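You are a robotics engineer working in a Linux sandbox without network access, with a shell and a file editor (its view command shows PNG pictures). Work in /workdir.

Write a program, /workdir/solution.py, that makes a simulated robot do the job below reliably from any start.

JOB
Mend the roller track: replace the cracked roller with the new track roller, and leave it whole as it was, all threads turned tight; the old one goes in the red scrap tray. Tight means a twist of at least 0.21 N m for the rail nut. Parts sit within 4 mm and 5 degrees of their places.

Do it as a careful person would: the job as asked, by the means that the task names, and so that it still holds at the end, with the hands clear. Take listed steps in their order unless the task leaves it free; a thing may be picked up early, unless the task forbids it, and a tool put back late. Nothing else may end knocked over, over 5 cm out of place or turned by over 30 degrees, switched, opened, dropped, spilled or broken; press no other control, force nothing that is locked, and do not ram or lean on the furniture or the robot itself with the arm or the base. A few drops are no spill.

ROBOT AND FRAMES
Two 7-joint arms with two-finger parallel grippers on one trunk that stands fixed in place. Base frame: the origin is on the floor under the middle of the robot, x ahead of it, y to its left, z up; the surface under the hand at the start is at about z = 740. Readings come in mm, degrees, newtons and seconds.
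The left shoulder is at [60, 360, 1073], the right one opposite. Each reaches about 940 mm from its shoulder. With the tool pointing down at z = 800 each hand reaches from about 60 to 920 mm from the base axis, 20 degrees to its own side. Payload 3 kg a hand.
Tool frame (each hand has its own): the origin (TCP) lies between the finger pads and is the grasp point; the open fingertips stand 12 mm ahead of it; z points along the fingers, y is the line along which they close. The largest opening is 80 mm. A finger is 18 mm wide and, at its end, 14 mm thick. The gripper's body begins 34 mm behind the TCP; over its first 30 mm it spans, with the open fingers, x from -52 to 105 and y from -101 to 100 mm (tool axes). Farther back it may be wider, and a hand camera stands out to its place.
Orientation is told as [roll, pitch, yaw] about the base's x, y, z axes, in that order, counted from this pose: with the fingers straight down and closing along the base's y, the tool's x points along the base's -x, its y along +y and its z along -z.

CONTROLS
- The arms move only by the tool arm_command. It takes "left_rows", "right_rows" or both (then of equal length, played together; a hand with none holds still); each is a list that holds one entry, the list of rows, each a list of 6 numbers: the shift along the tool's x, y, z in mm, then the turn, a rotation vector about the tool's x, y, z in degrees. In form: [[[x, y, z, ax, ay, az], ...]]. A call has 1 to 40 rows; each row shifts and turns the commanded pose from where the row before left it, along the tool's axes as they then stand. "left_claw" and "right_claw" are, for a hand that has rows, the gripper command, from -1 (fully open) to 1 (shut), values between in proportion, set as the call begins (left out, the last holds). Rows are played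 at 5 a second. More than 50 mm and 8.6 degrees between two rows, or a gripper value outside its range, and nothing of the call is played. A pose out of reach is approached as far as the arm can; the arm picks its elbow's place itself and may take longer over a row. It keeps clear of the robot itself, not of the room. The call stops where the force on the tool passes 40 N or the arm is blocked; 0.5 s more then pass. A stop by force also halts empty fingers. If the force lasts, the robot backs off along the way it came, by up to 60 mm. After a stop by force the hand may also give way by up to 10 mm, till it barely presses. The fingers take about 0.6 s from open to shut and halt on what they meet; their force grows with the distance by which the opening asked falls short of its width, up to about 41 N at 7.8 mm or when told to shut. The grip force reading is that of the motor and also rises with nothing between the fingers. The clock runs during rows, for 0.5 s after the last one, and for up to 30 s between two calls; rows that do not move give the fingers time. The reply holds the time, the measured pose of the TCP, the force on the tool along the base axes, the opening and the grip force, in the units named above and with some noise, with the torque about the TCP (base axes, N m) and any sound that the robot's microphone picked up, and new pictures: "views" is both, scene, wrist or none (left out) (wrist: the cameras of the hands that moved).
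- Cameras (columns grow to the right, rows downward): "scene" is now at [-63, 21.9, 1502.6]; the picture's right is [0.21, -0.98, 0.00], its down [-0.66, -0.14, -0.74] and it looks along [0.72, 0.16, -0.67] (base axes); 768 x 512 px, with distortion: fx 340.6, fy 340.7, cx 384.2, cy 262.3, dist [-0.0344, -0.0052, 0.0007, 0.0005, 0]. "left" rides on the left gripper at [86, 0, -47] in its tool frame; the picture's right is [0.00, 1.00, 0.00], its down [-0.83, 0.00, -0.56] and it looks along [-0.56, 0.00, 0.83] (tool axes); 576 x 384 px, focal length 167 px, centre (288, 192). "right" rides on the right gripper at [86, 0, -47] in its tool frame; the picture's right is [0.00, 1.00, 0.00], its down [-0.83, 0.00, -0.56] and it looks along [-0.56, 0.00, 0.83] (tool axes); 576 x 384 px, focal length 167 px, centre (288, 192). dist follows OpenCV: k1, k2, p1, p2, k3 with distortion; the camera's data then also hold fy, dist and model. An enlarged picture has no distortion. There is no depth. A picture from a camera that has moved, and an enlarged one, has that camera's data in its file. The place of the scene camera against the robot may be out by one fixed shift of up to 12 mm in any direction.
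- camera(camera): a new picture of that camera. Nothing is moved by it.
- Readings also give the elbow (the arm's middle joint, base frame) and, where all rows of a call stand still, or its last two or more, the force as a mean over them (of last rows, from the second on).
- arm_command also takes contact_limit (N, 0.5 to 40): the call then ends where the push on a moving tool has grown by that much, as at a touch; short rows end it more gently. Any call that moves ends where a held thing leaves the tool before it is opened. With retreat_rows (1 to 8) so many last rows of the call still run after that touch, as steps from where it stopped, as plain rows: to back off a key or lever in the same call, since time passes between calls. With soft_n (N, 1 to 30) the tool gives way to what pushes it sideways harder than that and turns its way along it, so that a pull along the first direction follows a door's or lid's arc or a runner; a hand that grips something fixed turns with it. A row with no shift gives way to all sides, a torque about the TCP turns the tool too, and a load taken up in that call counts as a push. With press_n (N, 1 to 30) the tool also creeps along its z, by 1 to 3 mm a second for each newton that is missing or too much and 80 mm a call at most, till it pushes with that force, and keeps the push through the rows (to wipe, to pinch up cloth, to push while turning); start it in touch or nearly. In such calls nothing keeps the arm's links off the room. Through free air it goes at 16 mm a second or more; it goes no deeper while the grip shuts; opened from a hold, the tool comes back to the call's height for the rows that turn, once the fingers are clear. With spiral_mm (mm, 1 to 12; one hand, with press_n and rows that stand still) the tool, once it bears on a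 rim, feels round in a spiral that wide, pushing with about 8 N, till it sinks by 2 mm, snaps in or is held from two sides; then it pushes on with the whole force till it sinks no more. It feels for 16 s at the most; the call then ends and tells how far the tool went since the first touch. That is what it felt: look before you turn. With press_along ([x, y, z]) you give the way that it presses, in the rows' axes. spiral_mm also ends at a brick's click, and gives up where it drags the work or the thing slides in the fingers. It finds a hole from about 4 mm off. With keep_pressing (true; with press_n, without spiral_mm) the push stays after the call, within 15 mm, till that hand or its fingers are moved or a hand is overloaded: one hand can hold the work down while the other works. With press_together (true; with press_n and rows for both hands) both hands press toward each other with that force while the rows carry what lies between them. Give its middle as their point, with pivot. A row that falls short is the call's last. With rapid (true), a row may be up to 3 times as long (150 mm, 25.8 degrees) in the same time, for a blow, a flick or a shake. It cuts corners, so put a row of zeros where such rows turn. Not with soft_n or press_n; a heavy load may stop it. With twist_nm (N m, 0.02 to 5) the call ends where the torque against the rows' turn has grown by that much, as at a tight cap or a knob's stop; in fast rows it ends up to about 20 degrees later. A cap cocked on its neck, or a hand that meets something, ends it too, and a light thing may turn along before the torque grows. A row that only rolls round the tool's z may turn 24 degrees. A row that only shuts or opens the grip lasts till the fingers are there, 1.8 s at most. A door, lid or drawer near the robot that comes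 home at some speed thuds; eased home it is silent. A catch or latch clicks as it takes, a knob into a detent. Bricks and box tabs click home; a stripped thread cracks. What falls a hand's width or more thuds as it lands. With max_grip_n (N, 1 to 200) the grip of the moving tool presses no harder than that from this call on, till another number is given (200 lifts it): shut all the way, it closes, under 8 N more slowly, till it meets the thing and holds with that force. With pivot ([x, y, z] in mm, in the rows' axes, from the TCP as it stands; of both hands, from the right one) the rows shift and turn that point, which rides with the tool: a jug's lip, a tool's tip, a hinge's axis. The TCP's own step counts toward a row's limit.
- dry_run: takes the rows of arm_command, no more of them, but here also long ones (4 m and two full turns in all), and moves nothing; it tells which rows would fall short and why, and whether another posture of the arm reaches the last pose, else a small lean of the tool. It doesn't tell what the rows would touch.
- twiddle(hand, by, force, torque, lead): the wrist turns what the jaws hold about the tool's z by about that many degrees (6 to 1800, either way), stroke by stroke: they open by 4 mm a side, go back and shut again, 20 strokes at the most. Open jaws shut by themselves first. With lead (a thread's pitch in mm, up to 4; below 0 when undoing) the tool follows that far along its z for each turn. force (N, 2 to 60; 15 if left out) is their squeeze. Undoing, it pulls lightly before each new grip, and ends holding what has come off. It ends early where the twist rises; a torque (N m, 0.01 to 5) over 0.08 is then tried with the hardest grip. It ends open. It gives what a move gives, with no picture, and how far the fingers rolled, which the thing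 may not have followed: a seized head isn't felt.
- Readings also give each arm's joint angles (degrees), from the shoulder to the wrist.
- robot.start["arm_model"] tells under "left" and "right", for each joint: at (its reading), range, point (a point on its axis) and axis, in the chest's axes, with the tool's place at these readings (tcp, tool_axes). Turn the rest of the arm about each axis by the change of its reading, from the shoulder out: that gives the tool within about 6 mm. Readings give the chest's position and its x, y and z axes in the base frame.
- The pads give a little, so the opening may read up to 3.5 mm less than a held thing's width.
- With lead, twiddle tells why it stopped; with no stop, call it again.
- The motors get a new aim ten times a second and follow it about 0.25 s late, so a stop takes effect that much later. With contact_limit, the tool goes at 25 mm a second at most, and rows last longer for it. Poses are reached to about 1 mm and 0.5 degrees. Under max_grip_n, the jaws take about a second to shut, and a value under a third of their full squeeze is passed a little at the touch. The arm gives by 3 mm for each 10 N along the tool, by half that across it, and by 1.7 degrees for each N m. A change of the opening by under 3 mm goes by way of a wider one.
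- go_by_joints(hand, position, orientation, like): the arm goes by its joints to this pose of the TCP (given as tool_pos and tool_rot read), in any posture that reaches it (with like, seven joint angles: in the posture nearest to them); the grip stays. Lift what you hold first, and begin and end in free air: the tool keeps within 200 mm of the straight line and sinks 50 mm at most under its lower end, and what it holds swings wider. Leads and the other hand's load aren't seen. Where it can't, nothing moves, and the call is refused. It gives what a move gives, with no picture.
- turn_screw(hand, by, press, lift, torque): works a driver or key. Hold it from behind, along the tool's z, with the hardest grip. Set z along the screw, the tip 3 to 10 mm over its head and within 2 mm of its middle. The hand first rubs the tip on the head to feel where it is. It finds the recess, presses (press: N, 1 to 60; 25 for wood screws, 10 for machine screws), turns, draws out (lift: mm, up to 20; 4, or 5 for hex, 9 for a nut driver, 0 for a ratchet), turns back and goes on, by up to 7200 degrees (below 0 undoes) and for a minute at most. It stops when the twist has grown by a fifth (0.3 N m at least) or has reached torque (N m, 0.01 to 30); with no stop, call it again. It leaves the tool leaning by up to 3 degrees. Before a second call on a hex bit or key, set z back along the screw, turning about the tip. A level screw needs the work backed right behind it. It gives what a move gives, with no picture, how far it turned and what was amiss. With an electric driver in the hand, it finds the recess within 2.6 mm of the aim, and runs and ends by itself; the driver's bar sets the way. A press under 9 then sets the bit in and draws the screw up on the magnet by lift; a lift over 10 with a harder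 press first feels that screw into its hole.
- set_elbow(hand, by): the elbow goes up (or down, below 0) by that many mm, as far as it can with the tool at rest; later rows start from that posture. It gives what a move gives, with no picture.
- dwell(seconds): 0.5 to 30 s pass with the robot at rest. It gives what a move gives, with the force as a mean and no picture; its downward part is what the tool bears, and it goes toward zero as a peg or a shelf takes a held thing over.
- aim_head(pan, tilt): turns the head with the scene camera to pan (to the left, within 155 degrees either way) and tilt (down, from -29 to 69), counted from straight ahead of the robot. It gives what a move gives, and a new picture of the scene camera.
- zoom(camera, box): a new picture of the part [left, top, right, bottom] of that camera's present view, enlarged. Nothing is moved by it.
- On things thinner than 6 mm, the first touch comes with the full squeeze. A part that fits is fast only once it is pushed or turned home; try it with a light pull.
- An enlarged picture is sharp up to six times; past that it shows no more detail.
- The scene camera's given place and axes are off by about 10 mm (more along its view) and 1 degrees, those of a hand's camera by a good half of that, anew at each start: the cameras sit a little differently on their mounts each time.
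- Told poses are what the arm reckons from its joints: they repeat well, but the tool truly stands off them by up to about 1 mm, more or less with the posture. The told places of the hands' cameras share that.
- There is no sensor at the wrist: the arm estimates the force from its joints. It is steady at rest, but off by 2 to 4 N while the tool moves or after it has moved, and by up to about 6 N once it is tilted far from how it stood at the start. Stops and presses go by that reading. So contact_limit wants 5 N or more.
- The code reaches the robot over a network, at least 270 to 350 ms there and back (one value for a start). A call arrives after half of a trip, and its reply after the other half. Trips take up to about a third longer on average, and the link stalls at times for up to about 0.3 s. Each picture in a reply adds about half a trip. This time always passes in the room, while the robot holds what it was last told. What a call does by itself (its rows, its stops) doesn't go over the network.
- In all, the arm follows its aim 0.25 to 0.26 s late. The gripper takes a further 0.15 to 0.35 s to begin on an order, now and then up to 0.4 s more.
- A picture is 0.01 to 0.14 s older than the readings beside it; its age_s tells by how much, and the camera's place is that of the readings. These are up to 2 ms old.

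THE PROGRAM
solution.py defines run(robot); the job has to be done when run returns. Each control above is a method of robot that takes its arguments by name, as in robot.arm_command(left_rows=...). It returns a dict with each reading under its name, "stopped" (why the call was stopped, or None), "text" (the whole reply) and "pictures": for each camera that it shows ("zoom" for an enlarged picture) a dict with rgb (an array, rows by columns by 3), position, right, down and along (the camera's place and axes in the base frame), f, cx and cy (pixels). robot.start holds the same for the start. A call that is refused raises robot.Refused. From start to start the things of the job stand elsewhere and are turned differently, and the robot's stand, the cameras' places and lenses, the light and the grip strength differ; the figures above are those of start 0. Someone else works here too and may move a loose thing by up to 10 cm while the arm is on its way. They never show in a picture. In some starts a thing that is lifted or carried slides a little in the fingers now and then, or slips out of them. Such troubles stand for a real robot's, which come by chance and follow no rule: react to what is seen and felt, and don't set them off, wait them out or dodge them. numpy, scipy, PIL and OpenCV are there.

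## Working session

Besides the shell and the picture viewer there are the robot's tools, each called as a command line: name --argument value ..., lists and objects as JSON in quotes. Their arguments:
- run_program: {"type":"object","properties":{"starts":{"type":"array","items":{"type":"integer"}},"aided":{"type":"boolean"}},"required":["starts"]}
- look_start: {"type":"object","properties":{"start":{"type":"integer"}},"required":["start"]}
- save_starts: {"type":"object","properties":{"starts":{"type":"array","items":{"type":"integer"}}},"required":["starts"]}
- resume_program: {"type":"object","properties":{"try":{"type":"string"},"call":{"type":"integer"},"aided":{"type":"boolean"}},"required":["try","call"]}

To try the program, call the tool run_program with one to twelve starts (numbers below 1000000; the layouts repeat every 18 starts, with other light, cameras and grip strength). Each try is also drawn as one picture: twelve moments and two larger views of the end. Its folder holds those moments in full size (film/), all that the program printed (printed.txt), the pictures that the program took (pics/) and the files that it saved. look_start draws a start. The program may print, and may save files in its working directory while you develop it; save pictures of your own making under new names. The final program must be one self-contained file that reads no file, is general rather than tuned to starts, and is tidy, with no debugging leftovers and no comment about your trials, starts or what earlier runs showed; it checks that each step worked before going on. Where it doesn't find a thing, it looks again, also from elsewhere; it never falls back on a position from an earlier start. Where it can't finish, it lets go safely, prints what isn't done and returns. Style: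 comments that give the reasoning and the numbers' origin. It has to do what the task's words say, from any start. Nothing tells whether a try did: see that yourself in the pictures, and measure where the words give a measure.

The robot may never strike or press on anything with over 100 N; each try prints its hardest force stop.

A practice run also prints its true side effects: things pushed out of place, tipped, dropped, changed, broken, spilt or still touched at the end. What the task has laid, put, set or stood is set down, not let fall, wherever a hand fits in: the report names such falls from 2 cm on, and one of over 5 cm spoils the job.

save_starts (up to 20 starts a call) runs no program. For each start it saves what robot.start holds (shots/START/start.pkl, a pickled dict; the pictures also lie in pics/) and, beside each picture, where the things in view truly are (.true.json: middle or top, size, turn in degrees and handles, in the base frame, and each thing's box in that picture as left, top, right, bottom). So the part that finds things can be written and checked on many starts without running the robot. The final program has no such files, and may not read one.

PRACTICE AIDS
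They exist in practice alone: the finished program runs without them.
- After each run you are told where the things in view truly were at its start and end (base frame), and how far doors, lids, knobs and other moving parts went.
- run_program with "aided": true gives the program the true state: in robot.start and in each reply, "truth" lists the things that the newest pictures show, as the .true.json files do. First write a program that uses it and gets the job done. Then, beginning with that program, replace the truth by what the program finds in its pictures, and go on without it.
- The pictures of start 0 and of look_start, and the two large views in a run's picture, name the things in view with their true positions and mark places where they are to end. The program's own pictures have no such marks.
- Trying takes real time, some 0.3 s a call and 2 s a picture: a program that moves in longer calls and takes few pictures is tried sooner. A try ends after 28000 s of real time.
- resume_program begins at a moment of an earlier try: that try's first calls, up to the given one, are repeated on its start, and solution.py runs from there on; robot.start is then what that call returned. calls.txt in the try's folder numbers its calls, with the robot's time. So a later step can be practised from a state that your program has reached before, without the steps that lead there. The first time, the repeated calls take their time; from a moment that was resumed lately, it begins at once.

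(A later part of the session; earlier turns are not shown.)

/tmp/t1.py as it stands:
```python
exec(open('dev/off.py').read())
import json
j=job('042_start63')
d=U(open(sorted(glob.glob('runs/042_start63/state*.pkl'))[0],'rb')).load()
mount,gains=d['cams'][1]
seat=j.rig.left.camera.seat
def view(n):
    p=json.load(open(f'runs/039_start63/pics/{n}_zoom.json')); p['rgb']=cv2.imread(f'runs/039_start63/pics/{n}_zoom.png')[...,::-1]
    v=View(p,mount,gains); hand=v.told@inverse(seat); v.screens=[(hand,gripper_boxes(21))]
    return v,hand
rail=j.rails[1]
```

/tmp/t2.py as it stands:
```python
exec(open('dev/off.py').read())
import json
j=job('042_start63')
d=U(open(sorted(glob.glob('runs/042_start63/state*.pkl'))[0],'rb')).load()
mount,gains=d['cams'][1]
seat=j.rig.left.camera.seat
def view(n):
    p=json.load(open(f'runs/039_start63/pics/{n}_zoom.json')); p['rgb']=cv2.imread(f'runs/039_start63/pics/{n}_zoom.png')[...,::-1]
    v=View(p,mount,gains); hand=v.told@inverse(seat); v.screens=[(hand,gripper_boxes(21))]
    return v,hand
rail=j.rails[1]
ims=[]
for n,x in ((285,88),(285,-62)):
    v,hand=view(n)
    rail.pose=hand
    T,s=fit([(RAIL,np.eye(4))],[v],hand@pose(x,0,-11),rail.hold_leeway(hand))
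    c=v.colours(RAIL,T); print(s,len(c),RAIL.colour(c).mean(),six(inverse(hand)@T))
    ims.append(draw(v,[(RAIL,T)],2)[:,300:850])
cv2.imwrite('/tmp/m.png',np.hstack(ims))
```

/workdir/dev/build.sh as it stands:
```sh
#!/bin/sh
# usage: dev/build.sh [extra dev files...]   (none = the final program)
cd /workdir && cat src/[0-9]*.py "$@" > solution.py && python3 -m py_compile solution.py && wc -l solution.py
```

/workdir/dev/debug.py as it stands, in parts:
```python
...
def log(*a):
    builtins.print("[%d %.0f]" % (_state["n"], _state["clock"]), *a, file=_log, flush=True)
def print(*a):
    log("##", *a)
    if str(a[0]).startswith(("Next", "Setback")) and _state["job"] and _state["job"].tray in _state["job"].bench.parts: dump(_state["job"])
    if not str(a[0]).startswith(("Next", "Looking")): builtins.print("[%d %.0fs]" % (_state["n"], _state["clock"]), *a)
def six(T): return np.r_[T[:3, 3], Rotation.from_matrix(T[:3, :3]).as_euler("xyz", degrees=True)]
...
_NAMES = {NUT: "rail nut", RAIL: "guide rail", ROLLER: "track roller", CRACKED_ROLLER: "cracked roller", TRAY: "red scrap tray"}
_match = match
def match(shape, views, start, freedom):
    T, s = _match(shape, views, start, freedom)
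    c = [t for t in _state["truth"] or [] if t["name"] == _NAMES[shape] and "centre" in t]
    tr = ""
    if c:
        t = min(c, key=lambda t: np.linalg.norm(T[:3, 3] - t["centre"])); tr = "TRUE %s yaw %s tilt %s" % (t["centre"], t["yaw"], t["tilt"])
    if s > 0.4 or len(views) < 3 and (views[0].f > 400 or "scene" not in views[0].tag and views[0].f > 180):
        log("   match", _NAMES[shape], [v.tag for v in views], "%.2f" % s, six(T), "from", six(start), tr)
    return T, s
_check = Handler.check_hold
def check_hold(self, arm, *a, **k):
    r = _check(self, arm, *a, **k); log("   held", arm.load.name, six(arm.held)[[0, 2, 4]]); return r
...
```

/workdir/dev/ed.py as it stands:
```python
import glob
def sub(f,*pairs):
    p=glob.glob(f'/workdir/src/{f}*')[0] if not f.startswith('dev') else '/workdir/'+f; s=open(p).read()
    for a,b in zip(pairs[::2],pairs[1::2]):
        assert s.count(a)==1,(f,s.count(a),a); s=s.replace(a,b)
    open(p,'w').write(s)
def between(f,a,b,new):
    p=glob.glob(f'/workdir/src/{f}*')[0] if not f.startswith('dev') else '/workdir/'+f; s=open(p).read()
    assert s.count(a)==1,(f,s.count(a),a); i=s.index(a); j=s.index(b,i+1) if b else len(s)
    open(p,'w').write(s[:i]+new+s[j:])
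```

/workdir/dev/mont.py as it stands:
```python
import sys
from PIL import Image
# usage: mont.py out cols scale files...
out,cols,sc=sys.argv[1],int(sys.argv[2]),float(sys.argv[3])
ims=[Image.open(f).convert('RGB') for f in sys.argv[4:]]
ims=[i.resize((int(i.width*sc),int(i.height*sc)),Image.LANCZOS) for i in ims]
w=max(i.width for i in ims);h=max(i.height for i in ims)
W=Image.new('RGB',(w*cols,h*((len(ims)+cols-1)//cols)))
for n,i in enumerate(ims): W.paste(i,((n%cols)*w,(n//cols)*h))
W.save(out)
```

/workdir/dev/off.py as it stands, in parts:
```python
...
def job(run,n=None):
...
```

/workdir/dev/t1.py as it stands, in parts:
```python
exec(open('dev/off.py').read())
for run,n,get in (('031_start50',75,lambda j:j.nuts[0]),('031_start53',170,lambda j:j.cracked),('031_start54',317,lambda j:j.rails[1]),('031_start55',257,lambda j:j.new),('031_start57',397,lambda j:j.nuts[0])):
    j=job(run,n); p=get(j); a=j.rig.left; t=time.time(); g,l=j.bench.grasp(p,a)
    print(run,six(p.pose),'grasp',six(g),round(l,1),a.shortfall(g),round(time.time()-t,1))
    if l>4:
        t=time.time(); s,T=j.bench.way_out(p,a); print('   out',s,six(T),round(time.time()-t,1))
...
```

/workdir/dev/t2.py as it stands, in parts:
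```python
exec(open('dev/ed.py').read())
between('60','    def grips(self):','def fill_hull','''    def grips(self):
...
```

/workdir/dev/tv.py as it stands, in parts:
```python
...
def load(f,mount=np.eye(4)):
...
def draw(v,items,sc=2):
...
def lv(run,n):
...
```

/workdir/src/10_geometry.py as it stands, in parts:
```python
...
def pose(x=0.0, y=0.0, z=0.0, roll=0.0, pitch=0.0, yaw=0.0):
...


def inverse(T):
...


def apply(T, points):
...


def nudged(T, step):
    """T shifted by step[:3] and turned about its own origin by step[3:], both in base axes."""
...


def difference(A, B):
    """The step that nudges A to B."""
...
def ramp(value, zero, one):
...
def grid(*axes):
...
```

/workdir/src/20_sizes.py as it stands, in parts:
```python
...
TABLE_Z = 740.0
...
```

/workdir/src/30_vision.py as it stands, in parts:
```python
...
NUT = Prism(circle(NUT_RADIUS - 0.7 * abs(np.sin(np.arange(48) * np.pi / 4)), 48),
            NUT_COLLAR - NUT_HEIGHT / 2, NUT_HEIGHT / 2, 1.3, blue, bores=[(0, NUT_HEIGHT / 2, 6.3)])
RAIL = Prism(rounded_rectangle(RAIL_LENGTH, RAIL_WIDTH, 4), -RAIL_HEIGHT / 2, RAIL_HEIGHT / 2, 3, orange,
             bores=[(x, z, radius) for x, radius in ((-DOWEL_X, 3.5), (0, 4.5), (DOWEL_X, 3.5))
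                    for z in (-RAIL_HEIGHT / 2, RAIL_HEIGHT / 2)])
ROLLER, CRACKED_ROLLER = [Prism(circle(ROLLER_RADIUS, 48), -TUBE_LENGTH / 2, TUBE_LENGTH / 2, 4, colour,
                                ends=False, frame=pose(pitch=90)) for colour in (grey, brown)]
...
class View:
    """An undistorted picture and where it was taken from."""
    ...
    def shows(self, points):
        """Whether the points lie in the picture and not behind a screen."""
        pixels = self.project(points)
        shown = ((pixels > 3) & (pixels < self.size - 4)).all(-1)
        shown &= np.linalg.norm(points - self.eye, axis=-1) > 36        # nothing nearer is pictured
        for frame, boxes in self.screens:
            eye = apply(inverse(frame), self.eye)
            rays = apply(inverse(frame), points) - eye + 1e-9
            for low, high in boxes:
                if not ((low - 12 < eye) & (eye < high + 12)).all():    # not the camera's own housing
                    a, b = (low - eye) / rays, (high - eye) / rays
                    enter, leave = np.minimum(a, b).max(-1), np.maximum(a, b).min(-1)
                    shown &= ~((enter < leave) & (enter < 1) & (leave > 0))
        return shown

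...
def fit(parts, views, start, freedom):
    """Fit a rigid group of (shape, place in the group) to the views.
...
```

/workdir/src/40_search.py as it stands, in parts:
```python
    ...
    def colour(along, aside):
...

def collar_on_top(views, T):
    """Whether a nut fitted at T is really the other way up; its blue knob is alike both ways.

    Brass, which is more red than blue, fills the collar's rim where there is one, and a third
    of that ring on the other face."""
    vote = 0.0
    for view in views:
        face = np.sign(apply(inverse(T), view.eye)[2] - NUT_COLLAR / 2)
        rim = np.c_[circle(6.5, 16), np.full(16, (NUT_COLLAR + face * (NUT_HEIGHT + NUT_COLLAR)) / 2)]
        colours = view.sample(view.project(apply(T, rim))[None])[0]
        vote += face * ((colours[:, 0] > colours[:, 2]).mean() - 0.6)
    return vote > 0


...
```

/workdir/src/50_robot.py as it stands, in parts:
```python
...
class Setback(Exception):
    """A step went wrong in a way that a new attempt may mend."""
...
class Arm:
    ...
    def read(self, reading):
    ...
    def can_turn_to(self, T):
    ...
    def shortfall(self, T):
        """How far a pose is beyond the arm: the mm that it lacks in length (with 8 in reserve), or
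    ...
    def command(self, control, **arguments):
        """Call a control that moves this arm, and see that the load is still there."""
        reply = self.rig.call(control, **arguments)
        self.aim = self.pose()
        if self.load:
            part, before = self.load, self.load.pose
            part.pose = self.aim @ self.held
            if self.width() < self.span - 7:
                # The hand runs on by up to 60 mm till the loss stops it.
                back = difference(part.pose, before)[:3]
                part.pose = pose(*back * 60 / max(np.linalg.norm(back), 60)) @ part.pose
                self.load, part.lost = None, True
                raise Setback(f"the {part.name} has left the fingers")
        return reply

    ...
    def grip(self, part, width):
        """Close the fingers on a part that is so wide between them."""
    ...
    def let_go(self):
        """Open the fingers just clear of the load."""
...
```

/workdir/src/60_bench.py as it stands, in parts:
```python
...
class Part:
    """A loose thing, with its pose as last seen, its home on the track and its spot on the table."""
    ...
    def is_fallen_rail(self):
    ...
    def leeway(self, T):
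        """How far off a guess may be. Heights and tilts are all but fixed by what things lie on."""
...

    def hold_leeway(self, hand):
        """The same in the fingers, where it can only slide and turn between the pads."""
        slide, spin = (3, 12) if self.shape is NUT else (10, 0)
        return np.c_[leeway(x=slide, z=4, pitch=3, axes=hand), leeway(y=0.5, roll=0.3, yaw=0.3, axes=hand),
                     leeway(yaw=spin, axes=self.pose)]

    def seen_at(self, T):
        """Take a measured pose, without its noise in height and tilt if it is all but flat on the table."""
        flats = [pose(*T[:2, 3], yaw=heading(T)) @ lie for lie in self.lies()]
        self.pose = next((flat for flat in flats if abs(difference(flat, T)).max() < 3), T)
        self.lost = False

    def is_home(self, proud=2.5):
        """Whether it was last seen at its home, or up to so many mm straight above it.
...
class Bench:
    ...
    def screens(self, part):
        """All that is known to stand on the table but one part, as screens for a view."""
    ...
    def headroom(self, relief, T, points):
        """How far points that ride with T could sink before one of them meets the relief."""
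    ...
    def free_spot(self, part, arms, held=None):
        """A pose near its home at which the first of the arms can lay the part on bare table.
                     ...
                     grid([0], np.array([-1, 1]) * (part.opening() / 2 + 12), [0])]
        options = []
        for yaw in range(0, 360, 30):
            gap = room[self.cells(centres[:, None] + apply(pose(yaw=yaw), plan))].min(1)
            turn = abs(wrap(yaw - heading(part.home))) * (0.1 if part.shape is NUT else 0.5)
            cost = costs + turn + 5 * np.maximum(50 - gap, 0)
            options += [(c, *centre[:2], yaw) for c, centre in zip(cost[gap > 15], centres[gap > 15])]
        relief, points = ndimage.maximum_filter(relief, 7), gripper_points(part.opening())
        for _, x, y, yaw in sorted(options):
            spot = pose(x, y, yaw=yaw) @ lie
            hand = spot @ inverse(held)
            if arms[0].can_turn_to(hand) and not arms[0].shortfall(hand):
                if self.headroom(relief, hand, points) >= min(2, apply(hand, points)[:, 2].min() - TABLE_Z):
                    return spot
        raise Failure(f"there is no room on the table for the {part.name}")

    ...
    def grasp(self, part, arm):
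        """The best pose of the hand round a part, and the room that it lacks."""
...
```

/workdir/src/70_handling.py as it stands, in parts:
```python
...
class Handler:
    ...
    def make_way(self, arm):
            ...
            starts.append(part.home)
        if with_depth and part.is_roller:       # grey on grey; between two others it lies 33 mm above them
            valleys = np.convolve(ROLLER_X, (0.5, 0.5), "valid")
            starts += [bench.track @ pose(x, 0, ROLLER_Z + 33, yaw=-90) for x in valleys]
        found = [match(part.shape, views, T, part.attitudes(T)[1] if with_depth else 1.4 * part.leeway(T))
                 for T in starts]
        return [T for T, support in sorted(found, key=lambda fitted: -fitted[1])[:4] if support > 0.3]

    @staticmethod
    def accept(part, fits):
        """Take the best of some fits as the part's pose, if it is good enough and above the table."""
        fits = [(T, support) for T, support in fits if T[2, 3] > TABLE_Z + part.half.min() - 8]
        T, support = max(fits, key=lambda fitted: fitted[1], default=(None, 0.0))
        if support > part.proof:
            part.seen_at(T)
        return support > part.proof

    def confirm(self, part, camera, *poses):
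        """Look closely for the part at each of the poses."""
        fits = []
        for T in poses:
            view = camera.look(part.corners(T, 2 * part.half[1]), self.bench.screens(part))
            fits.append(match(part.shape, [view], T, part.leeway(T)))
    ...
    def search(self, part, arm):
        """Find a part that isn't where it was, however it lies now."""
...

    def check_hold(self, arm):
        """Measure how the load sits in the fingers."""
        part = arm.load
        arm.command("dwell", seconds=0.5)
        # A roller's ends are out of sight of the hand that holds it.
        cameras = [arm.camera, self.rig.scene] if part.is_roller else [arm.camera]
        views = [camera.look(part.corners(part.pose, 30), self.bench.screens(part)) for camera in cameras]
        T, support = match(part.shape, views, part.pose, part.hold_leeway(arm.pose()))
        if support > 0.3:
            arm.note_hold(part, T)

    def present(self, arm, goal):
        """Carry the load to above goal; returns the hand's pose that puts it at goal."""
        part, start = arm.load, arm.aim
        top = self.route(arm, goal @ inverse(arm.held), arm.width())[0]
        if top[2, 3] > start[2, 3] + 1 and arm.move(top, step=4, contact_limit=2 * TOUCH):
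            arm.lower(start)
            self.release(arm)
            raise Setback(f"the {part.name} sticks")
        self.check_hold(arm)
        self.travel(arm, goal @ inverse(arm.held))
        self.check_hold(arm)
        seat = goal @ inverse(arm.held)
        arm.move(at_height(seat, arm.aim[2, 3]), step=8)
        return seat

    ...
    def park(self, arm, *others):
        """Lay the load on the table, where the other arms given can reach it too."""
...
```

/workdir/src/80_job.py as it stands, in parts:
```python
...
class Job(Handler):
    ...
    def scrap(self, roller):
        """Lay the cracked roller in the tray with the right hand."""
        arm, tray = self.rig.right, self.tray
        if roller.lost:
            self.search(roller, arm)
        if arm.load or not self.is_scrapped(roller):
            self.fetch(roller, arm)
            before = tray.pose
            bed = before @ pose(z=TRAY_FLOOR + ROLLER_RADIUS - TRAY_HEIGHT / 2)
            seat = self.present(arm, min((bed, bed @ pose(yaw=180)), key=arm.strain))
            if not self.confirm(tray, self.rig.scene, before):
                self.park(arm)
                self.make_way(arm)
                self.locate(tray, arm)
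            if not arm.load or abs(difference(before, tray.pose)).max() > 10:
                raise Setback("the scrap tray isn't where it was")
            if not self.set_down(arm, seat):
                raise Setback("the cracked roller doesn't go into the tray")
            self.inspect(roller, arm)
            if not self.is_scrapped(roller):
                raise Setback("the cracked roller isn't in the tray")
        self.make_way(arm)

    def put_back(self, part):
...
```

View /tmp/m.png

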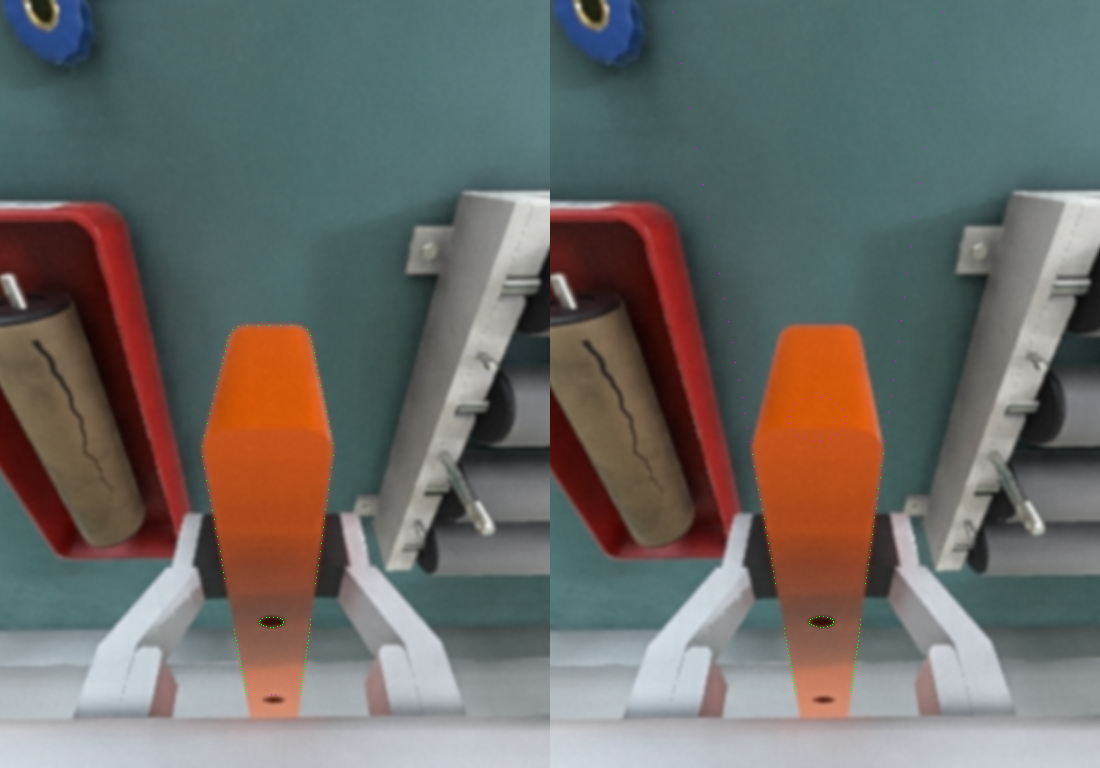

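```bash
cd /workdir && python3 - <<'P'
exec(open('dev/ed.py').read())
between('40','def match(','def collar_on_top','''def trace(shape, views, start, freedom):
    """Fit one shape. A poor fit may have caught a wrong edge, and is begun again a little aside,
    most often along the shape."""
    T, support = start, 0.0
    asides = [size * freedom[:, axis] for size, axis in grid((1, -1, 2, -2, 3, -3), (0, 1, 2))
              if axis == 0 or abs(size) == 3]
    for step in (np.zeros(6), *asides):
        if support < 0.8:
            found = fit([(shape, np.eye(4))], views, nudged(start, step), freedom)
            T, support = found if found[1] > support + 0.03 else (T, support)
    return T, support


def match(shape, views, start, freedom):
    """Trace a shape that may not be there: the support counts only as far as its colour fills it."""
    T, support = trace(shape, views, start, freedom)
    colours = np.concatenate([view.colours(shape, T) for view in views])
    return T, support * ramp(shape.colour(colours).mean(), 0.2, 0.5) if len(colours) > 8 else 0.0


''')
sub('50','''                self.load, part.lost = None, True
                raise''','''                part.lost = True
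                self.let_go()       # the fingers may have shut on something else, such as a stud
                raise''')
sub('70','''        T, support = match(part.shape, views, part.pose, part.hold_leeway(arm.pose()))
        if support > 0.3:
''','''        T, support = part.trace_in_hand(views, arm.pose())
        if support > 0.3:
''')
between('60','    def hold_leeway','    def seen_at','''    def trace_in_hand(self, views, hand):
        """Its pose in the fingers, and the support for it. It can only slide and turn between the pads.

        A bar may be held anywhere along itself, if it was moved just before the grip. A rail's
        bores look alike, so a fit far from the expected one has to be clearly better."""
        slide, spin, shifts = (3, 12, [0]) if self.shape is NUT else (10, 0, (0, -50, 50, -100, 100))
        freedom = np.c_[leeway(x=slide, z=4, pitch=3, axes=hand), leeway(y=0.5, roll=0.3, yaw=0.3, axes=hand),
                        leeway(yaw=spin, axes=self.pose)]
        fits = [trace(self.shape, views, self.pose @ pose(shift), freedom) for shift in shifts]
        return max(fits, key=lambda fitted: fitted[1] - np.linalg.norm(difference(self.pose, fitted[0])) / 1000)

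''')
sub('60','''        for _, x, y, yaw in sorted(options):
            spot = pose(x, y, yaw=yaw) @ lie
            hand = spot @ inverse(held)
            if arms[0].can_turn_to(hand) and not arms[0].shortfall(hand):
                if self.headroom(relief, hand, points) >= min(2, apply(hand, points)[:, 2].min() - TABLE_Z):
                    return spot
''','''
        def admits(hand):
            needed = min(2, apply(hand, points)[:, 2].min() - TABLE_Z)
            return (arms[0].can_turn_to(hand) and not arms[0].shortfall(hand)
                    and self.headroom(relief, hand, points) >= needed)

        # The hand needs room as it holds the part now, and also upright, to take it up again.
        for _, x, y, yaw in sorted(options):
            spot = pose(x, y, yaw=yaw) @ lie
            if admits(spot @ inverse(held)) and admits(pose(x, y, spot[2, 3] + part.grip_height, yaw=yaw)):
                return spot
''')
sub('80','''                raise Setback("the cracked roller isn't in the tray")
        self.make_way(arm)''','''                raise Setback("the cracked roller isn't in the tray")
        roller.spot = None
        self.make_way(arm)''',
'''    @staticmethod
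    def attempt(step, part):
        """Each step goes on from wherever its part is, so after a setback it is just begun again."""
        for _ in range(8):
            try:
                return step(part)
''','''    def attempt(self, step, part):
        """Each step goes on from wherever its part is, so after a setback it is just begun again.
        Every third time the part is laid down first, in case the grip on it is what is amiss."""
        for count in range(1, 10):
            try:
                for arm in self.rig.arms:
                    if arm.load and count % 3 == 0:
                        self.park(arm)
                return step(part)
''')
sub('dev/debug.py','''_check = Handler.check_hold
''','''_tih = Part.trace_in_hand
def trace_in_hand(self, views, hand):
    T, s = _tih(self, views, hand)
    c = [t for t in _state["truth"] or [] if t["name"] == _NAMES[self.shape] and "centre" in t]
    tr = ""
    if c:
        t = min(c, key=lambda t: np.linalg.norm(T[:3, 3] - t["centre"])); tr = "TRUE %s yaw %s tilt %s" % (t["centre"], t["yaw"], t["tilt"])
    log("   match", _NAMES[self.shape], [v.tag for v in views], "%.2f" % s, six(T), "from", six(self.pose), tr)
    return T, s
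Part.trace_in_hand = trace_in_hand
_check = Handler.check_hold
''')
P
awk 'length>110{print FILENAME": "FNR}' src/*.py
cat > dev/reghold.py <<'E'
"""regression of trace_in_hand on the recorded holds: from the logged hold, and from one shifted along the bar"""
exec(open('/workdir/dev/off.py').read())
import re
from multiprocessing import Pool
def case(c):
    run,n,name,held=c
    shape=RAIL if 'rail' in name else ROLLER if 'new' in name else NUT if 'nut' in name else CRACKED_ROLLER
    p=Part(name,shape)
    try: views=[lv(run,k) for k in ((n-1,n) if p.is_roller else (n,))]
    except Exception as e: return None
    hands=[s for s in views[0].screens[:2]]; hand,boxes=min(hands,key=lambda h:np.linalg.norm(h[0][:3,3]-views[0].eye))
    roll=90 if shape is RAIL and boxes[4][0][1]>15 else 0
    ref=hand@pose(held[0],0,held[1],roll,held[2]); out=[]
    g=np.random.default_rng(n)
    for sh in (0,) if shape is NUT else (0,g.uniform(20,105)*g.choice([-1,1])):
        p.pose=ref@pose(sh); t=time.time(); T,s=p.trace_in_hand(views,hand)
        out.append((round(sh),round(float(s),2),round(float((inverse(ref)@T)[0,3]),1),round(time.time()-t,1)))
    return c,out
cases=[]
for f in sorted(glob.glob('/workdir/runs/'+sys.argv[1]+'/log.txt')):
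    for l in open(f):
        if (m:=re.match(r'\[(\d+) \d+\]\s+held (.*?) \[(.*?)\]',l)) and re.search(sys.argv[2],m[2]): cases.append((f.split('/')[-2],int(m[1]),m[2],[float(x) for x in m[3].split()]))
cv2.setNumThreads(1)
with Pool() as pool: R=[r for r in pool.map(case,cases) if r]
print(len(R),'cases; support',np.percentile([o[0][1] for c,o in R],[0,1,5,25,50]),'time',np.mean([o[0][3] for c,o in R]))
for c,o in R:
    if any(abs(x[2])>1.5 or x[1]<0.55 for x in o): print(c,o)
E
nproc; time OMP_NUM_THREADS=1 OPENBLAS_NUM_THREADS=1 python3 dev/reghold.py '03*' 'rail|roller'
```

```text
src/60_bench.py: 89
2
186 cases; support [0.45 0.49 0.65 0.85 0.93] time 2.0413978494623657
('031_start49', 206, 'cracked roller', [-0.6, -0.9, -0.3]) [(0, 0.45, 0.7, 2.9), (93, 0.5, 197.7, 3.2)]
('031_start52', 180, 'cracked roller', [-0.8, -18.4, -0.6]) [(0, 0.79, 0.0, 2.5), (69, 0.75, -1.7, 2.5)]
('031_start57', 312, 'left rail', [34.8, -2.6, -0.2]) [(0, 0.76, -133.6, 2.1), (67, 0.6, 174.9, 2.0)]
('031_start57', 317, 'left rail', [34.9, -2.5, -0.1]) [(0, 0.5, 0.1, 2.1), (99, 0.5, 19.5, 1.9)]
('031_start57', 321, 'left rail', [35.1, -2.4, -0.1]) [(0, 0.5, 0.2, 2.1), (-76, 0.5, -25.8, 2.1)]
('031_start59', 265, 'left rail', [35.0, -3.4, -0.0]) [(0, 0.5, 0.0, 2.0), (47, 0.49, 16.0, 1.9)]
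('031_start59', 269, 'left rail', [35.0, -3.3, 0.1]) [(0, 0.49, -0.0, 1.9), (46, 0.5, 14.8, 1.9)]
('031_start59', 273, 'left rail', [34.9, -2.9, -0.0]) [(0, 0.46, -0.2, 1.9), (-36, 0.48, -36.5, 1.9)]
('031_start59', 354, 'right rail', [-0.1, -10.2, 0.4]) [(0, 0.74, 0.0, 2.1), (-73, 0.79, -150.1, 2.1)]
real	6m11.506s
user	12m8.989s
sys	0m0.560s
```

```bash
cd /workdir && python3 - <<'P'
exec(open('dev/ed.py').read())
between('60','    def trace_in_hand','    def seen_at','''    def trace_in_hand(self, views, hand):
        """Its pose in the fingers, and the support for it. It can only slide and turn between the pads."""
        slide, spin = (3, 12) if self.shape is NUT else (10, 0)
        freedom = np.c_[leeway(x=slide, z=4, pitch=3, axes=hand), leeway(y=0.5, roll=0.3, yaw=0.3, axes=hand),
                        leeway(yaw=spin, axes=self.pose)]
        best = trace(self.shape, views, self.pose, freedom)
        # A bar that was moved just before the grip may be held anywhere along itself. A rail's bores
        # look alike, so such a fit has to be clearly better; its side has no marks at all.
        if best[1] < 0.8 and self.shape is not NUT and not self.is_fallen_rail():
            for shift in (-50, 50, -100, 100):
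                T, support = trace(self.shape, views, self.pose @ pose(shift), freedom)
                if support > best[1] + 0.1 and abs((inverse(T) @ hand)[0, 3]) < self.half[0] - 15:
                    best = T, support
        return best

''')
P
awk 'length>110{print FILENAME": "FNR}' src/*.py;  time OMP_NUM_THREADS=1 OPENBLAS_NUM_THREADS=1 timeout 570 python3 dev/reghold.py '0[23][1345]*' 'rail|roller'
```

```text
581 cases; support [0.45 0.48 0.66 0.84 0.92] time 0.3380378657487091
('023_start35', 231, 'right rail', [107.0, -6.7, -0.0]) [(0, 1.0, 0.1, 0.0), (-67, 0.32, -66.1, 0.4)]
('023_start35', 234, 'right rail', [107.0, -6.7, -0.0]) [(0, 1.0, 0.2, 0.0), (-88, 0.32, -87.7, 0.4)]
('023_start35', 246, 'right rail', [35.5, -7.7, -0.2]) [(0, 0.5, 0.1, 0.4), (41, 0.5, 11.6, 0.4)]
('023_start35', 249, 'right rail', [35.6, -7.6, -0.2]) [(0, 0.5, 0.1, 0.4), (101, 0.37, 75.2, 0.3)]
('023_start35', 253, 'right rail', [35.3, -7.6, -0.2]) [(0, 0.48, -0.3, 0.4), (-42, 0.48, -41.8, 0.4)]
('024_start21', 223, 'left rail', [35.3, -2.2, 0.5]) [(0, 0.48, -0.1, 0.4), (95, 0.41, 98.1, 0.3)]
('024_start21', 227, 'left rail', [35.2, -1.9, 0.3]) [(0, 0.5, -0.1, 0.4), (-62, 0.5, -62.1, 0.3)]
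('024_start21', 231, 'left rail', [34.8, -1.7, 0.4]) [(0, 0.49, -0.4, 0.3), (-67, 0.49, -66.8, 0.3)]
('024_start31', 208, 'left rail', [-0.8, -10.8, 0.3]) [(0, 0.53, -0.0, 1.8), (101, 0.45, 21.2, 1.8)]
('024_start31', 227, 'right rail', [1.5, -11.1, 0.1]) [(0, 0.45, 0.0, 1.9), (-62, 0.45, -58.9, 1.9)]
('024_start33', 223, 'right rail', [-1.8, -10.6, 0.1]) [(0, 0.58, -0.1, 1.8), (95, 0.49, 15.4, 1.8)]
('024_start35', 268, 'right rail', [0.1, -10.9, 0.2]) [(0, 0.99, 0.0, 0.0), (-102, 0.82, -76.0, 0.1)]
('025_start35', 254, 'right rail', [106.3, -8.3, 0.1]) [(0, 1.0, -0.8, 0.0), (58, 0.43, 15.4, 0.4)]
('025_start35', 257, 'right rail', [106.3, -8.3, 0.1]) [(0, 1.0, -0.3, 0.0), (-83, 0.4, -20.6, 0.4)]
('025_start35', 269, 'right rail', [44.1, -12.5, 5.0]) [(0, 0.99, 0.1, 0.0), (46, 0.61, 10.8, 0.5)]
('025_start35', 290, 'right rail', [35.5, -7.4, -0.0]) [(0, 0.49, -0.1, 0.4), (-53, 0.49, -33.5, 0.4)]
('025_start35', 293, 'right rail', [35.3, -7.7, 0.2]) [(0, 0.5, -0.2, 0.4), (79, 0.4, 60.4, 0.4)]
('025_start35', 297, 'right rail', [35.6, -7.4, 0.1]) [(0, 0.49, 0.4, 0.4), (26, 0.5, 16.8, 0.4)]
('025_start35', 305, 'right rail', [38.7, -13.2, 0.4]) [(0, 0.99, -0.0, 0.0), (81, 0.37, 73.7, 0.4)]
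('025_start37', 204, 'left rail', [0.3, -10.5, 0.2]) [(0, 0.47, 0.1, 2.0), (66, 0.39, 45.5, 1.9)]
('025_start37', 223, 'right rail', [1.2, -10.5, 0.3]) [(0, 0.49, 0.3, 1.9), (95, 0.48, 46.9, 1.8)]
('025_start41', 196, 'cracked roller', [1.3, -2.0, -0.1]) [(0, 0.83, -0.1, 0.1), (-95, 0.86, -3.7, 2.0)]
('025_start43', 159, 'cracked roller', [0.2, 0.4, 0.0]) [(0, 0.57, -0.3, 3.2), (-89, 0.51, -70.2, 3.2)]
('025_start43', 164, 'cracked roller', [1.2, 0.5, -0.8]) [(0, 0.79, -2.7, 2.7), (-26, 0.79, -2.6, 2.9)]
('025_start43', 213, 'left rail', [-0.8, -11.7, 0.3]) [(0, 0.75, -76.3, 2.2), (-75, 0.45, -67.6, 2.0)]
('025_start43', 233, 'right rail', [-2.4, -10.5, 0.3]) [(0, 0.45, 9.9, 2.2), (-28, 0.43, 0.1, 2.1)]
('025_start47', 161, 'cracked roller', [-1.0, -0.8, 0.7]) [(0, 0.78, -0.0, 2.8), (60, 0.68, 110.6, 2.4)]
('031_start48', 256, 'left rail', [-0.5, -12.0, 0.0]) [(0, 0.98, 0.2, 0.0), (81, 0.95, 2.9, 1.6)]
('031_start49', 206, 'cracked roller', [-0.6, -0.9, -0.3]) [(0, 0.45, 0.7, 2.8), (93, 0.45, 0.7, 2.7)]
('031_start52', 180, 'cracked roller', [-0.8, -18.4, -0.6]) [(0, 0.79, 0.0, 3.0), (69, 0.75, -1.7, 2.9)]
('031_start52', 227, 'left rail', [0.8, -10.9, 0.2]) [(0, 0.98, 0.0, 0.0), (-62, 0.86, -76.1, 0.1)]
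('031_start57', 179, 'left rail', [83.4, -6.5, -0.3]) [(0, 0.99, 0.0, 0.0), (-98, 0.35, -93.7, 0.5)]
('031_start57', 183, 'left rail', [80.3, 19.5, -18.3]) [(0, 0.97, 0.0, 0.0), (101, 0.38, 46.2, 0.4)]
('031_start57', 312, 'left rail', [34.8, -2.6, -0.2]) [(0, 0.48, -0.1, 0.4), (67, 0.36, 53.1, 0.4)]
('031_start57', 317, 'left rail', [34.9, -2.5, -0.1]) [(0, 0.5, 0.1, 0.5), (99, 0.35, 73.8, 0.4)]
('031_start57', 321, 'left rail', [35.1, -2.4, -0.1]) [(0, 0.5, 0.2, 0.5), (-76, 0.45, -72.5, 0.4)]
('031_start57', 334, 'left rail', [41.6, -9.5, 0.3]) [(0, 0.94, 0.0, 0.1), (-58, 0.85, -149.9, 1.1)]
('031_start59', 265, 'left rail', [35.0, -3.4, -0.0]) [(0, 0.5, 0.0, 0.4), (47, 0.49, 16.0, 0.4)]
('031_start59', 269, 'left rail', [35.0, -3.3, 0.1]) [(0, 0.49, -0.0, 0.4), (46, 0.5, 14.8, 0.5)]
('031_start59', 273, 'left rail', [34.9, -2.9, -0.0]) [(0, 0.46, -0.2, 0.5), (-36, 0.48, -36.5, 0.4)]
('031_start59', 283, 'left rail', [38.6, -8.8, -0.1]) [(0, 0.91, -0.0, 0.0), (83, 0.35, 73.5, 0.4)]
real	8m55.311s
user	17m34.831s
sys	0m0.874s
```

```bash
cd /workdir && cat > /tmp/t3.py <<'E'
exec(open('dev/off.py').read())
ims=[]
for run,n,held in (('025_start43',213,(-0.8,-11.7,0.3)),('025_start43',213,(-77,-11.7,0.3)),('025_start37',204,(0.3,-10.5,.2)),('024_start31',227,(1.5,-11.1,.1))):
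    v=lv(run,n); hand=v.screens[0][0]; p=Part('r',RAIL); p.pose=hand@pose(held[0],0,held[1],0,held[2])
    fr=np.c_[leeway(x=3, z=4, pitch=3, axes=hand), leeway(y=0.5, roll=0.3, yaw=0.3, axes=hand)]
    T,s=fit([(RAIL,np.eye(4))],[v],p.pose,fr); print(s,six(inverse(hand)@T), six(T), [t['centre'] for t in v.d['truth'] if 'guide' in t['name']])
    ims.append(draw(v,[(RAIL,T)],2)[:,390:760])
cv2.imwrite('/tmp/m.png',np.hstack(ims))
E
python3 /tmp/t3.py
```

```text
0.4587599353207787 [ -0.8  -0.1 -11.6   0.    0.3   0.2] [691.2 215.1 810.3   0.    0.1  -0. ] [[691.0, 215.0, 810.0], [508.0, -142.0, 760.0]]
0.47803054895505537 [-76.5  -0.3 -11.3   0.    0.2   0.1] [615.5 215.1 810.3   0.    0.   -0.1] [[691.0, 215.0, 810.0], [508.0, -142.0, 760.0]]
0.46892653558565145 [  0.1   0.1 -10.5  -0.    0.2   0.1] [790.7 264.3 810.3  -0.1   0.    0.5] [[791.0, 265.0, 810.0], [598.0, -88.0, 760.0]]
0.45116587854639045 [  1.5  -0.1 -11.    0.    0.1   0. ] [640.8 -65.2 810.5  -0.3   0.   -0.4] [[640.0, 165.0, 810.0], [641.0, -65.0, 810.0]]
```

View /tmp/m.png

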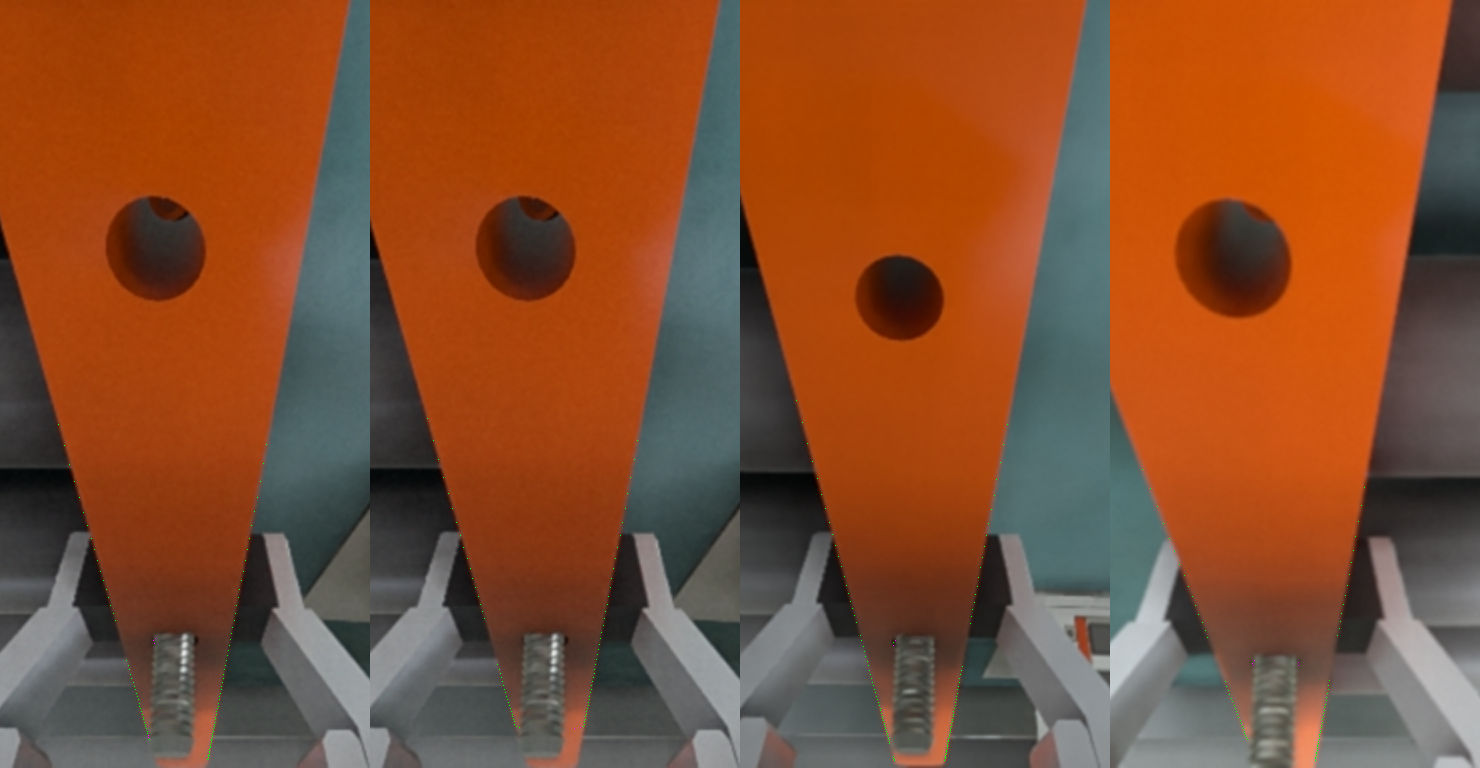

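```bash
cd /workdir && cat > /tmp/t4.py <<'E'
exec(open('dev/off.py').read())
import re
C=[]
for f in sorted(glob.glob('runs/0[123]*/log.txt')):
    run=f.split('/')[1]
    for l in open(f):
        if (m:=re.match(r'\[(\d+) \d+\]\s+held (.*?) \[(.*?)\]',l)) and 'nut' not in m[2]:
            h=[float(x) for x in m[3].split()]
            if len(h)!=3: continue
            n=int(m[1])-('roller' in m[2])
            g=glob.glob(f'runs/{run}/v{n:03d}_*.pkl')
            if not g: continue
            d=pickle.load(open(g[0],'rb')); d['pic']['rgb']=np.zeros((4,4,3)); v=View(d['pic'],d['mount'])
            try: hand=min([s[0] for s in d['grippers'][:2]],key=lambda T:np.linalg.norm(T[:3,3]-v.eye))
            except Exception: continue
            T=hand@pose(h[0],0,h[1],0,h[2]); e=apply(inverse(T),v.eye)
            C.append((round(e[2]-(25 if 'roller' in m[2] else 20),1),run,n,m[2],h,g[0][:-3]+'png'))
C.sort(); seen=set(); out=[]
for c in C:
    if (c[1],c[3]) not in seen and abs(c[4][0])<20: seen.add((c[1],c[3])); out.append(c)
sel=out[:3]+[c for c in out if 'rail' in c[3]][:3]
for c in sel: print(c)
import os; os.system('python3 dev/mont.py /tmp/m.png 3 0.8 '+' '.join(c[-1] for c in sel))
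E
python3 /tmp/t4.py
```

```text
(np.float64(1.4), '025_start45', 155, 'cracked roller', [-2.4, -0.2, 0.7], 'runs/025_start45/v155_right.png')
(np.float64(5.1), '018_start30', 152, 'cracked roller', [1.5, -0.8, -0.2], 'runs/018_start30/v152_left.png')
(np.float64(5.3), '022_start30', 129, 'cracked roller', [1.5, -0.7, -0.2], 'runs/022_start30/v129_left.png')
(np.float64(15.5), '018_start30', 280, 'left rail', [-9.0, -7.2, 1.0], 'runs/018_start30/v280_left.png')
(np.float64(17.1), '018_start30', 136, 'right rail', [-9.5, -7.9, 0.0], 'runs/018_start30/v136_left.png')
(np.float64(19.3), '022_start30', 196, 'left rail', [0.4, -10.6, 0.2], 'runs/022_start30/v196_left.png')
```

View /tmp/m.png

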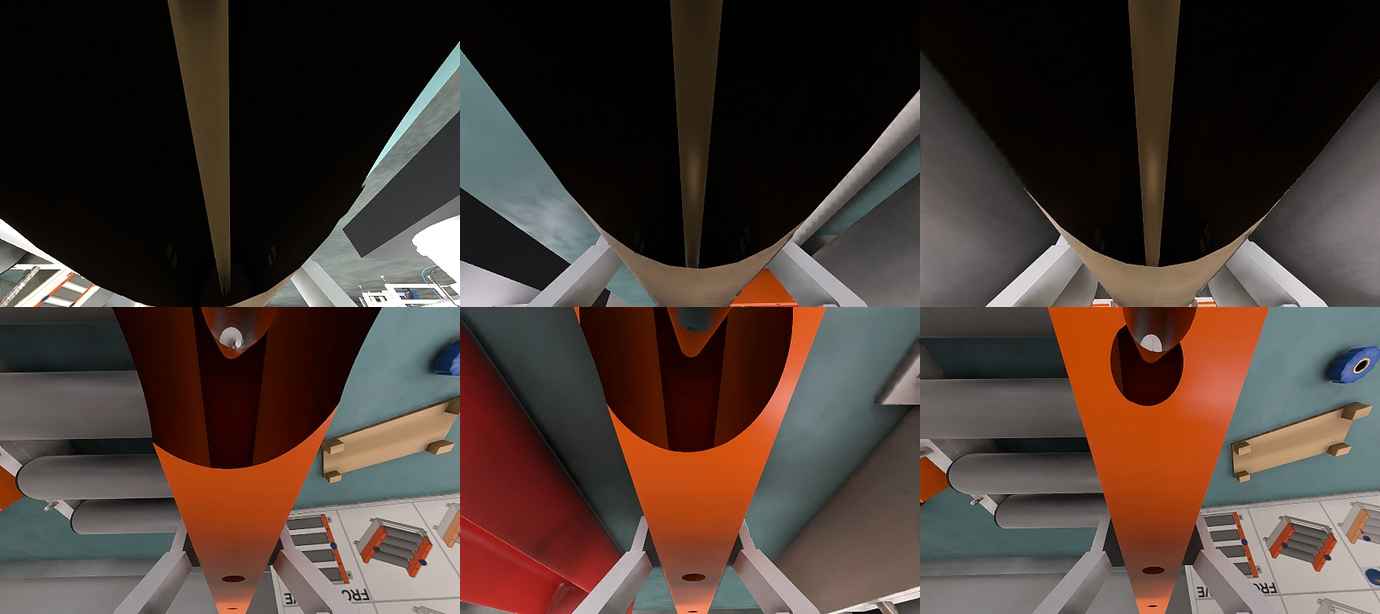

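```bash
cd /workdir && python3 - <<'P'
exec(open('dev/ed.py').read())
between('60','    def trace_in_hand','    def seen_at','''    def trace_in_hand(self, views, hand, anywhere):
        """Its pose in the fingers, and the support for it. It can only slide and turn between the pads.

        A bar that was moved just before the grip may be held anywhere along itself. A rail's bores
        look alike, so such a fit has to be clearly better; its side has no marks at all."""
        slide, spin = (3, 12) if self.shape is NUT else (10, 0)
        freedom = np.c_[leeway(x=slide, z=4, pitch=3, axes=hand), leeway(y=0.5, roll=0.3, yaw=0.3, axes=hand),
                        leeway(yaw=spin, axes=self.pose)]
        best = trace(self.shape, views, self.pose, freedom)
        if anywhere and self.shape is not NUT and not self.is_fallen_rail():
            for shift in (-50, 50, -100, 100):
                if best[1] < 0.9:
                    T, support = trace(self.shape, views, self.pose @ pose(shift), freedom)
                    if support > best[1] + 0.1 and abs((inverse(T) @ hand)[0, 3]) < self.half[0] - 15:
                        best = T, support
        return best

''')
sub('70','def check_hold(self, arm):','def check_hold(self, arm, anywhere=False):',
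 'part.trace_in_hand(views, arm.pose())','part.trace_in_hand(views, arm.pose(), anywhere)',
 '''        part, start = arm.load, arm.aim
''','''        part, start, was_loose = arm.load, arm.aim, not arm.load.is_home()
''',
 '''sticks")
        self.check_hold(arm)''','''sticks")
        self.check_hold(arm, anywhere=was_loose)''')
sub('30','> 36        # nothing nearer is pictured','> 36        # the picture begins at 20 mm')
sub('dev/debug.py','''def trace_in_hand(self, views, hand):
    T, s = _tih(self, views, hand)''','''def trace_in_hand(self, views, hand, anywhere):
    T, s = _tih(self, views, hand, anywhere)''')
sub('dev/reghold.py','p.trace_in_hand(views,hand)','p.trace_in_hand(views,hand,True)',
 '''    for l in open(f):
        if (m:''','''    fresh=False
    for l in open(f):
        if "'max_grip_n': 200" in l: fresh=True
        if fresh and '   held' in l: fresh=False
        else: continue
        if (m:''')
P
awk 'length>110{print FILENAME": "FNR}' src/*.py;  time OMP_NUM_THREADS=1 OPENBLAS_NUM_THREADS=1 timeout 570 python3 dev/reghold.py '0[23][12345]*' 'rail|roller'
cat /tmp/t1.py - > /tmp/t2.py <<'E'
v,hand=view(285); rail.pose=hand@pose(0,0,-11); T,s=rail.trace_in_hand([v],hand,True); print(s,six(inverse(hand)@T))
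j=job('042_start65'); nut=j.nuts[1]; b=j.bench; arm=j.rig.left
j.cracked.pose=j.tray.pose@pose(z=10); j.new.pose=j.new.home
for p in j.rails+j.nuts: p.spot=None
for clear in (0,1):
    if clear: j.cracked.spot=None
    nut.pose=pose(645,12,749); g,l=b.grasp(nut,arm); print(six(g),l)
    held=pose(0,0,-7,0,-45); s=b.free_spot(nut,[arm],held); nut.pose=s; g,l=b.grasp(nut,arm); print('spot',six(s),'grasp',six(g),l)
E
python3 /tmp/t2.py
```

```text
319 cases; support [0.45 0.49 0.71 0.85 0.91] time 0.8548589341692792
('022_start19', 109, 'right rail', [1.0, -12.7, 0.4]) [(0, 0.69, 0.0, 2.1), (-66, 0.6, -75.5, 1.9)]
('022_start30', 213, 'right rail', [20.8, -10.1, 0.2]) [(0, 0.99, 9.2, 0.0), (-75, 0.94, -66.3, 0.0)]
('023_start35', 231, 'right rail', [107.0, -6.7, -0.0]) [(0, 1.0, 0.1, 0.0), (-67, 0.32, -66.1, 0.4)]
('023_start35', 246, 'right rail', [35.5, -7.7, -0.2]) [(0, 0.5, 0.1, 0.4), (41, 0.5, 11.6, 0.4)]
('024_start21', 223, 'left rail', [35.3, -2.2, 0.5]) [(0, 0.48, -0.1, 0.4), (95, 0.41, 98.1, 0.4)]
('025_start35', 254, 'right rail', [106.3, -8.3, 0.1]) [(0, 1.0, -0.8, 0.0), (58, 0.43, 15.4, 0.4)]
('025_start35', 269, 'right rail', [44.1, -12.5, 5.0]) [(0, 0.99, 0.1, 0.0), (46, 0.61, 10.8, 0.5)]
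('025_start35', 290, 'right rail', [35.5, -7.4, -0.0]) [(0, 0.49, -0.1, 0.4), (-53, 0.49, -33.5, 0.4)]
('025_start35', 305, 'right rail', [38.7, -13.2, 0.4]) [(0, 0.99, -0.0, 0.0), (81, 0.37, 73.7, 0.4)]
('025_start43', 159, 'cracked roller', [0.2, 0.4, 0.0]) [(0, 0.57, -0.3, 2.6), (-89, 0.51, -70.2, 2.6)]
('031_start49', 206, 'cracked roller', [-0.6, -0.9, -0.3]) [(0, 0.45, 0.7, 2.6), (93, 0.45, 0.7, 2.5)]
('031_start57', 179, 'left rail', [83.4, -6.5, -0.3]) [(0, 0.99, 0.0, 0.0), (-98, 0.35, -93.7, 0.4)]
('031_start57', 312, 'left rail', [34.8, -2.6, -0.2]) [(0, 0.48, -0.1, 0.4), (67, 0.36, 53.1, 0.4)]
('031_start59', 265, 'left rail', [35.0, -3.4, -0.0]) [(0, 0.5, 0.0, 0.4), (47, 0.49, 16.0, 0.5)]
('031_start59', 283, 'left rail', [38.6, -8.8, -0.1]) [(0, 0.91, -0.0, 0.0), (83, 0.35, 73.5, 0.5)]
0.9849741735609127 [ 88.2   0.2 -11.2   0.1   0.5   0.3]
[645.    3.5 757.5   0.   45.  -90. ] 0.0
spot [ 462.  -88.  749.    0.    0. -120.] grasp [462. -88. 756.   0.   0. -90.] 0.0
[645.    3.5 757.5   0.   45.  -90. ] 0.0
spot [ 507.  -16.  749.    0.    0. -150.] grasp [507. -16. 756.   0.   0. -90.] 0.0
real	5m39.470s
user	11m7.043s
sys	0m0.781s
```

```bash
cd /workdir && dev/build.sh dev/debug.py && grep -n "anywhere" src/*.py | head
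```

```text
1808 solution.py
src/60_bench.py:80:    def trace_in_hand(self, views, hand, anywhere):
src/60_bench.py:83:        A bar that was moved just before the grip may be held anywhere along itself. A rail's bores
src/60_bench.py:89:        if anywhere and self.shape is not NUT and not self.is_fallen_rail():
src/70_handling.py:227:    def check_hold(self, arm, anywhere=False):
src/70_handling.py:234:        T, support = part.trace_in_hand(views, arm.pose(), anywhere)
src/70_handling.py:246:        self.check_hold(arm, anywhere=was_loose)
src/80_job.py:49:        """The track's rough pose, anywhere before the robot; the head turns if it doesn't show."""
```

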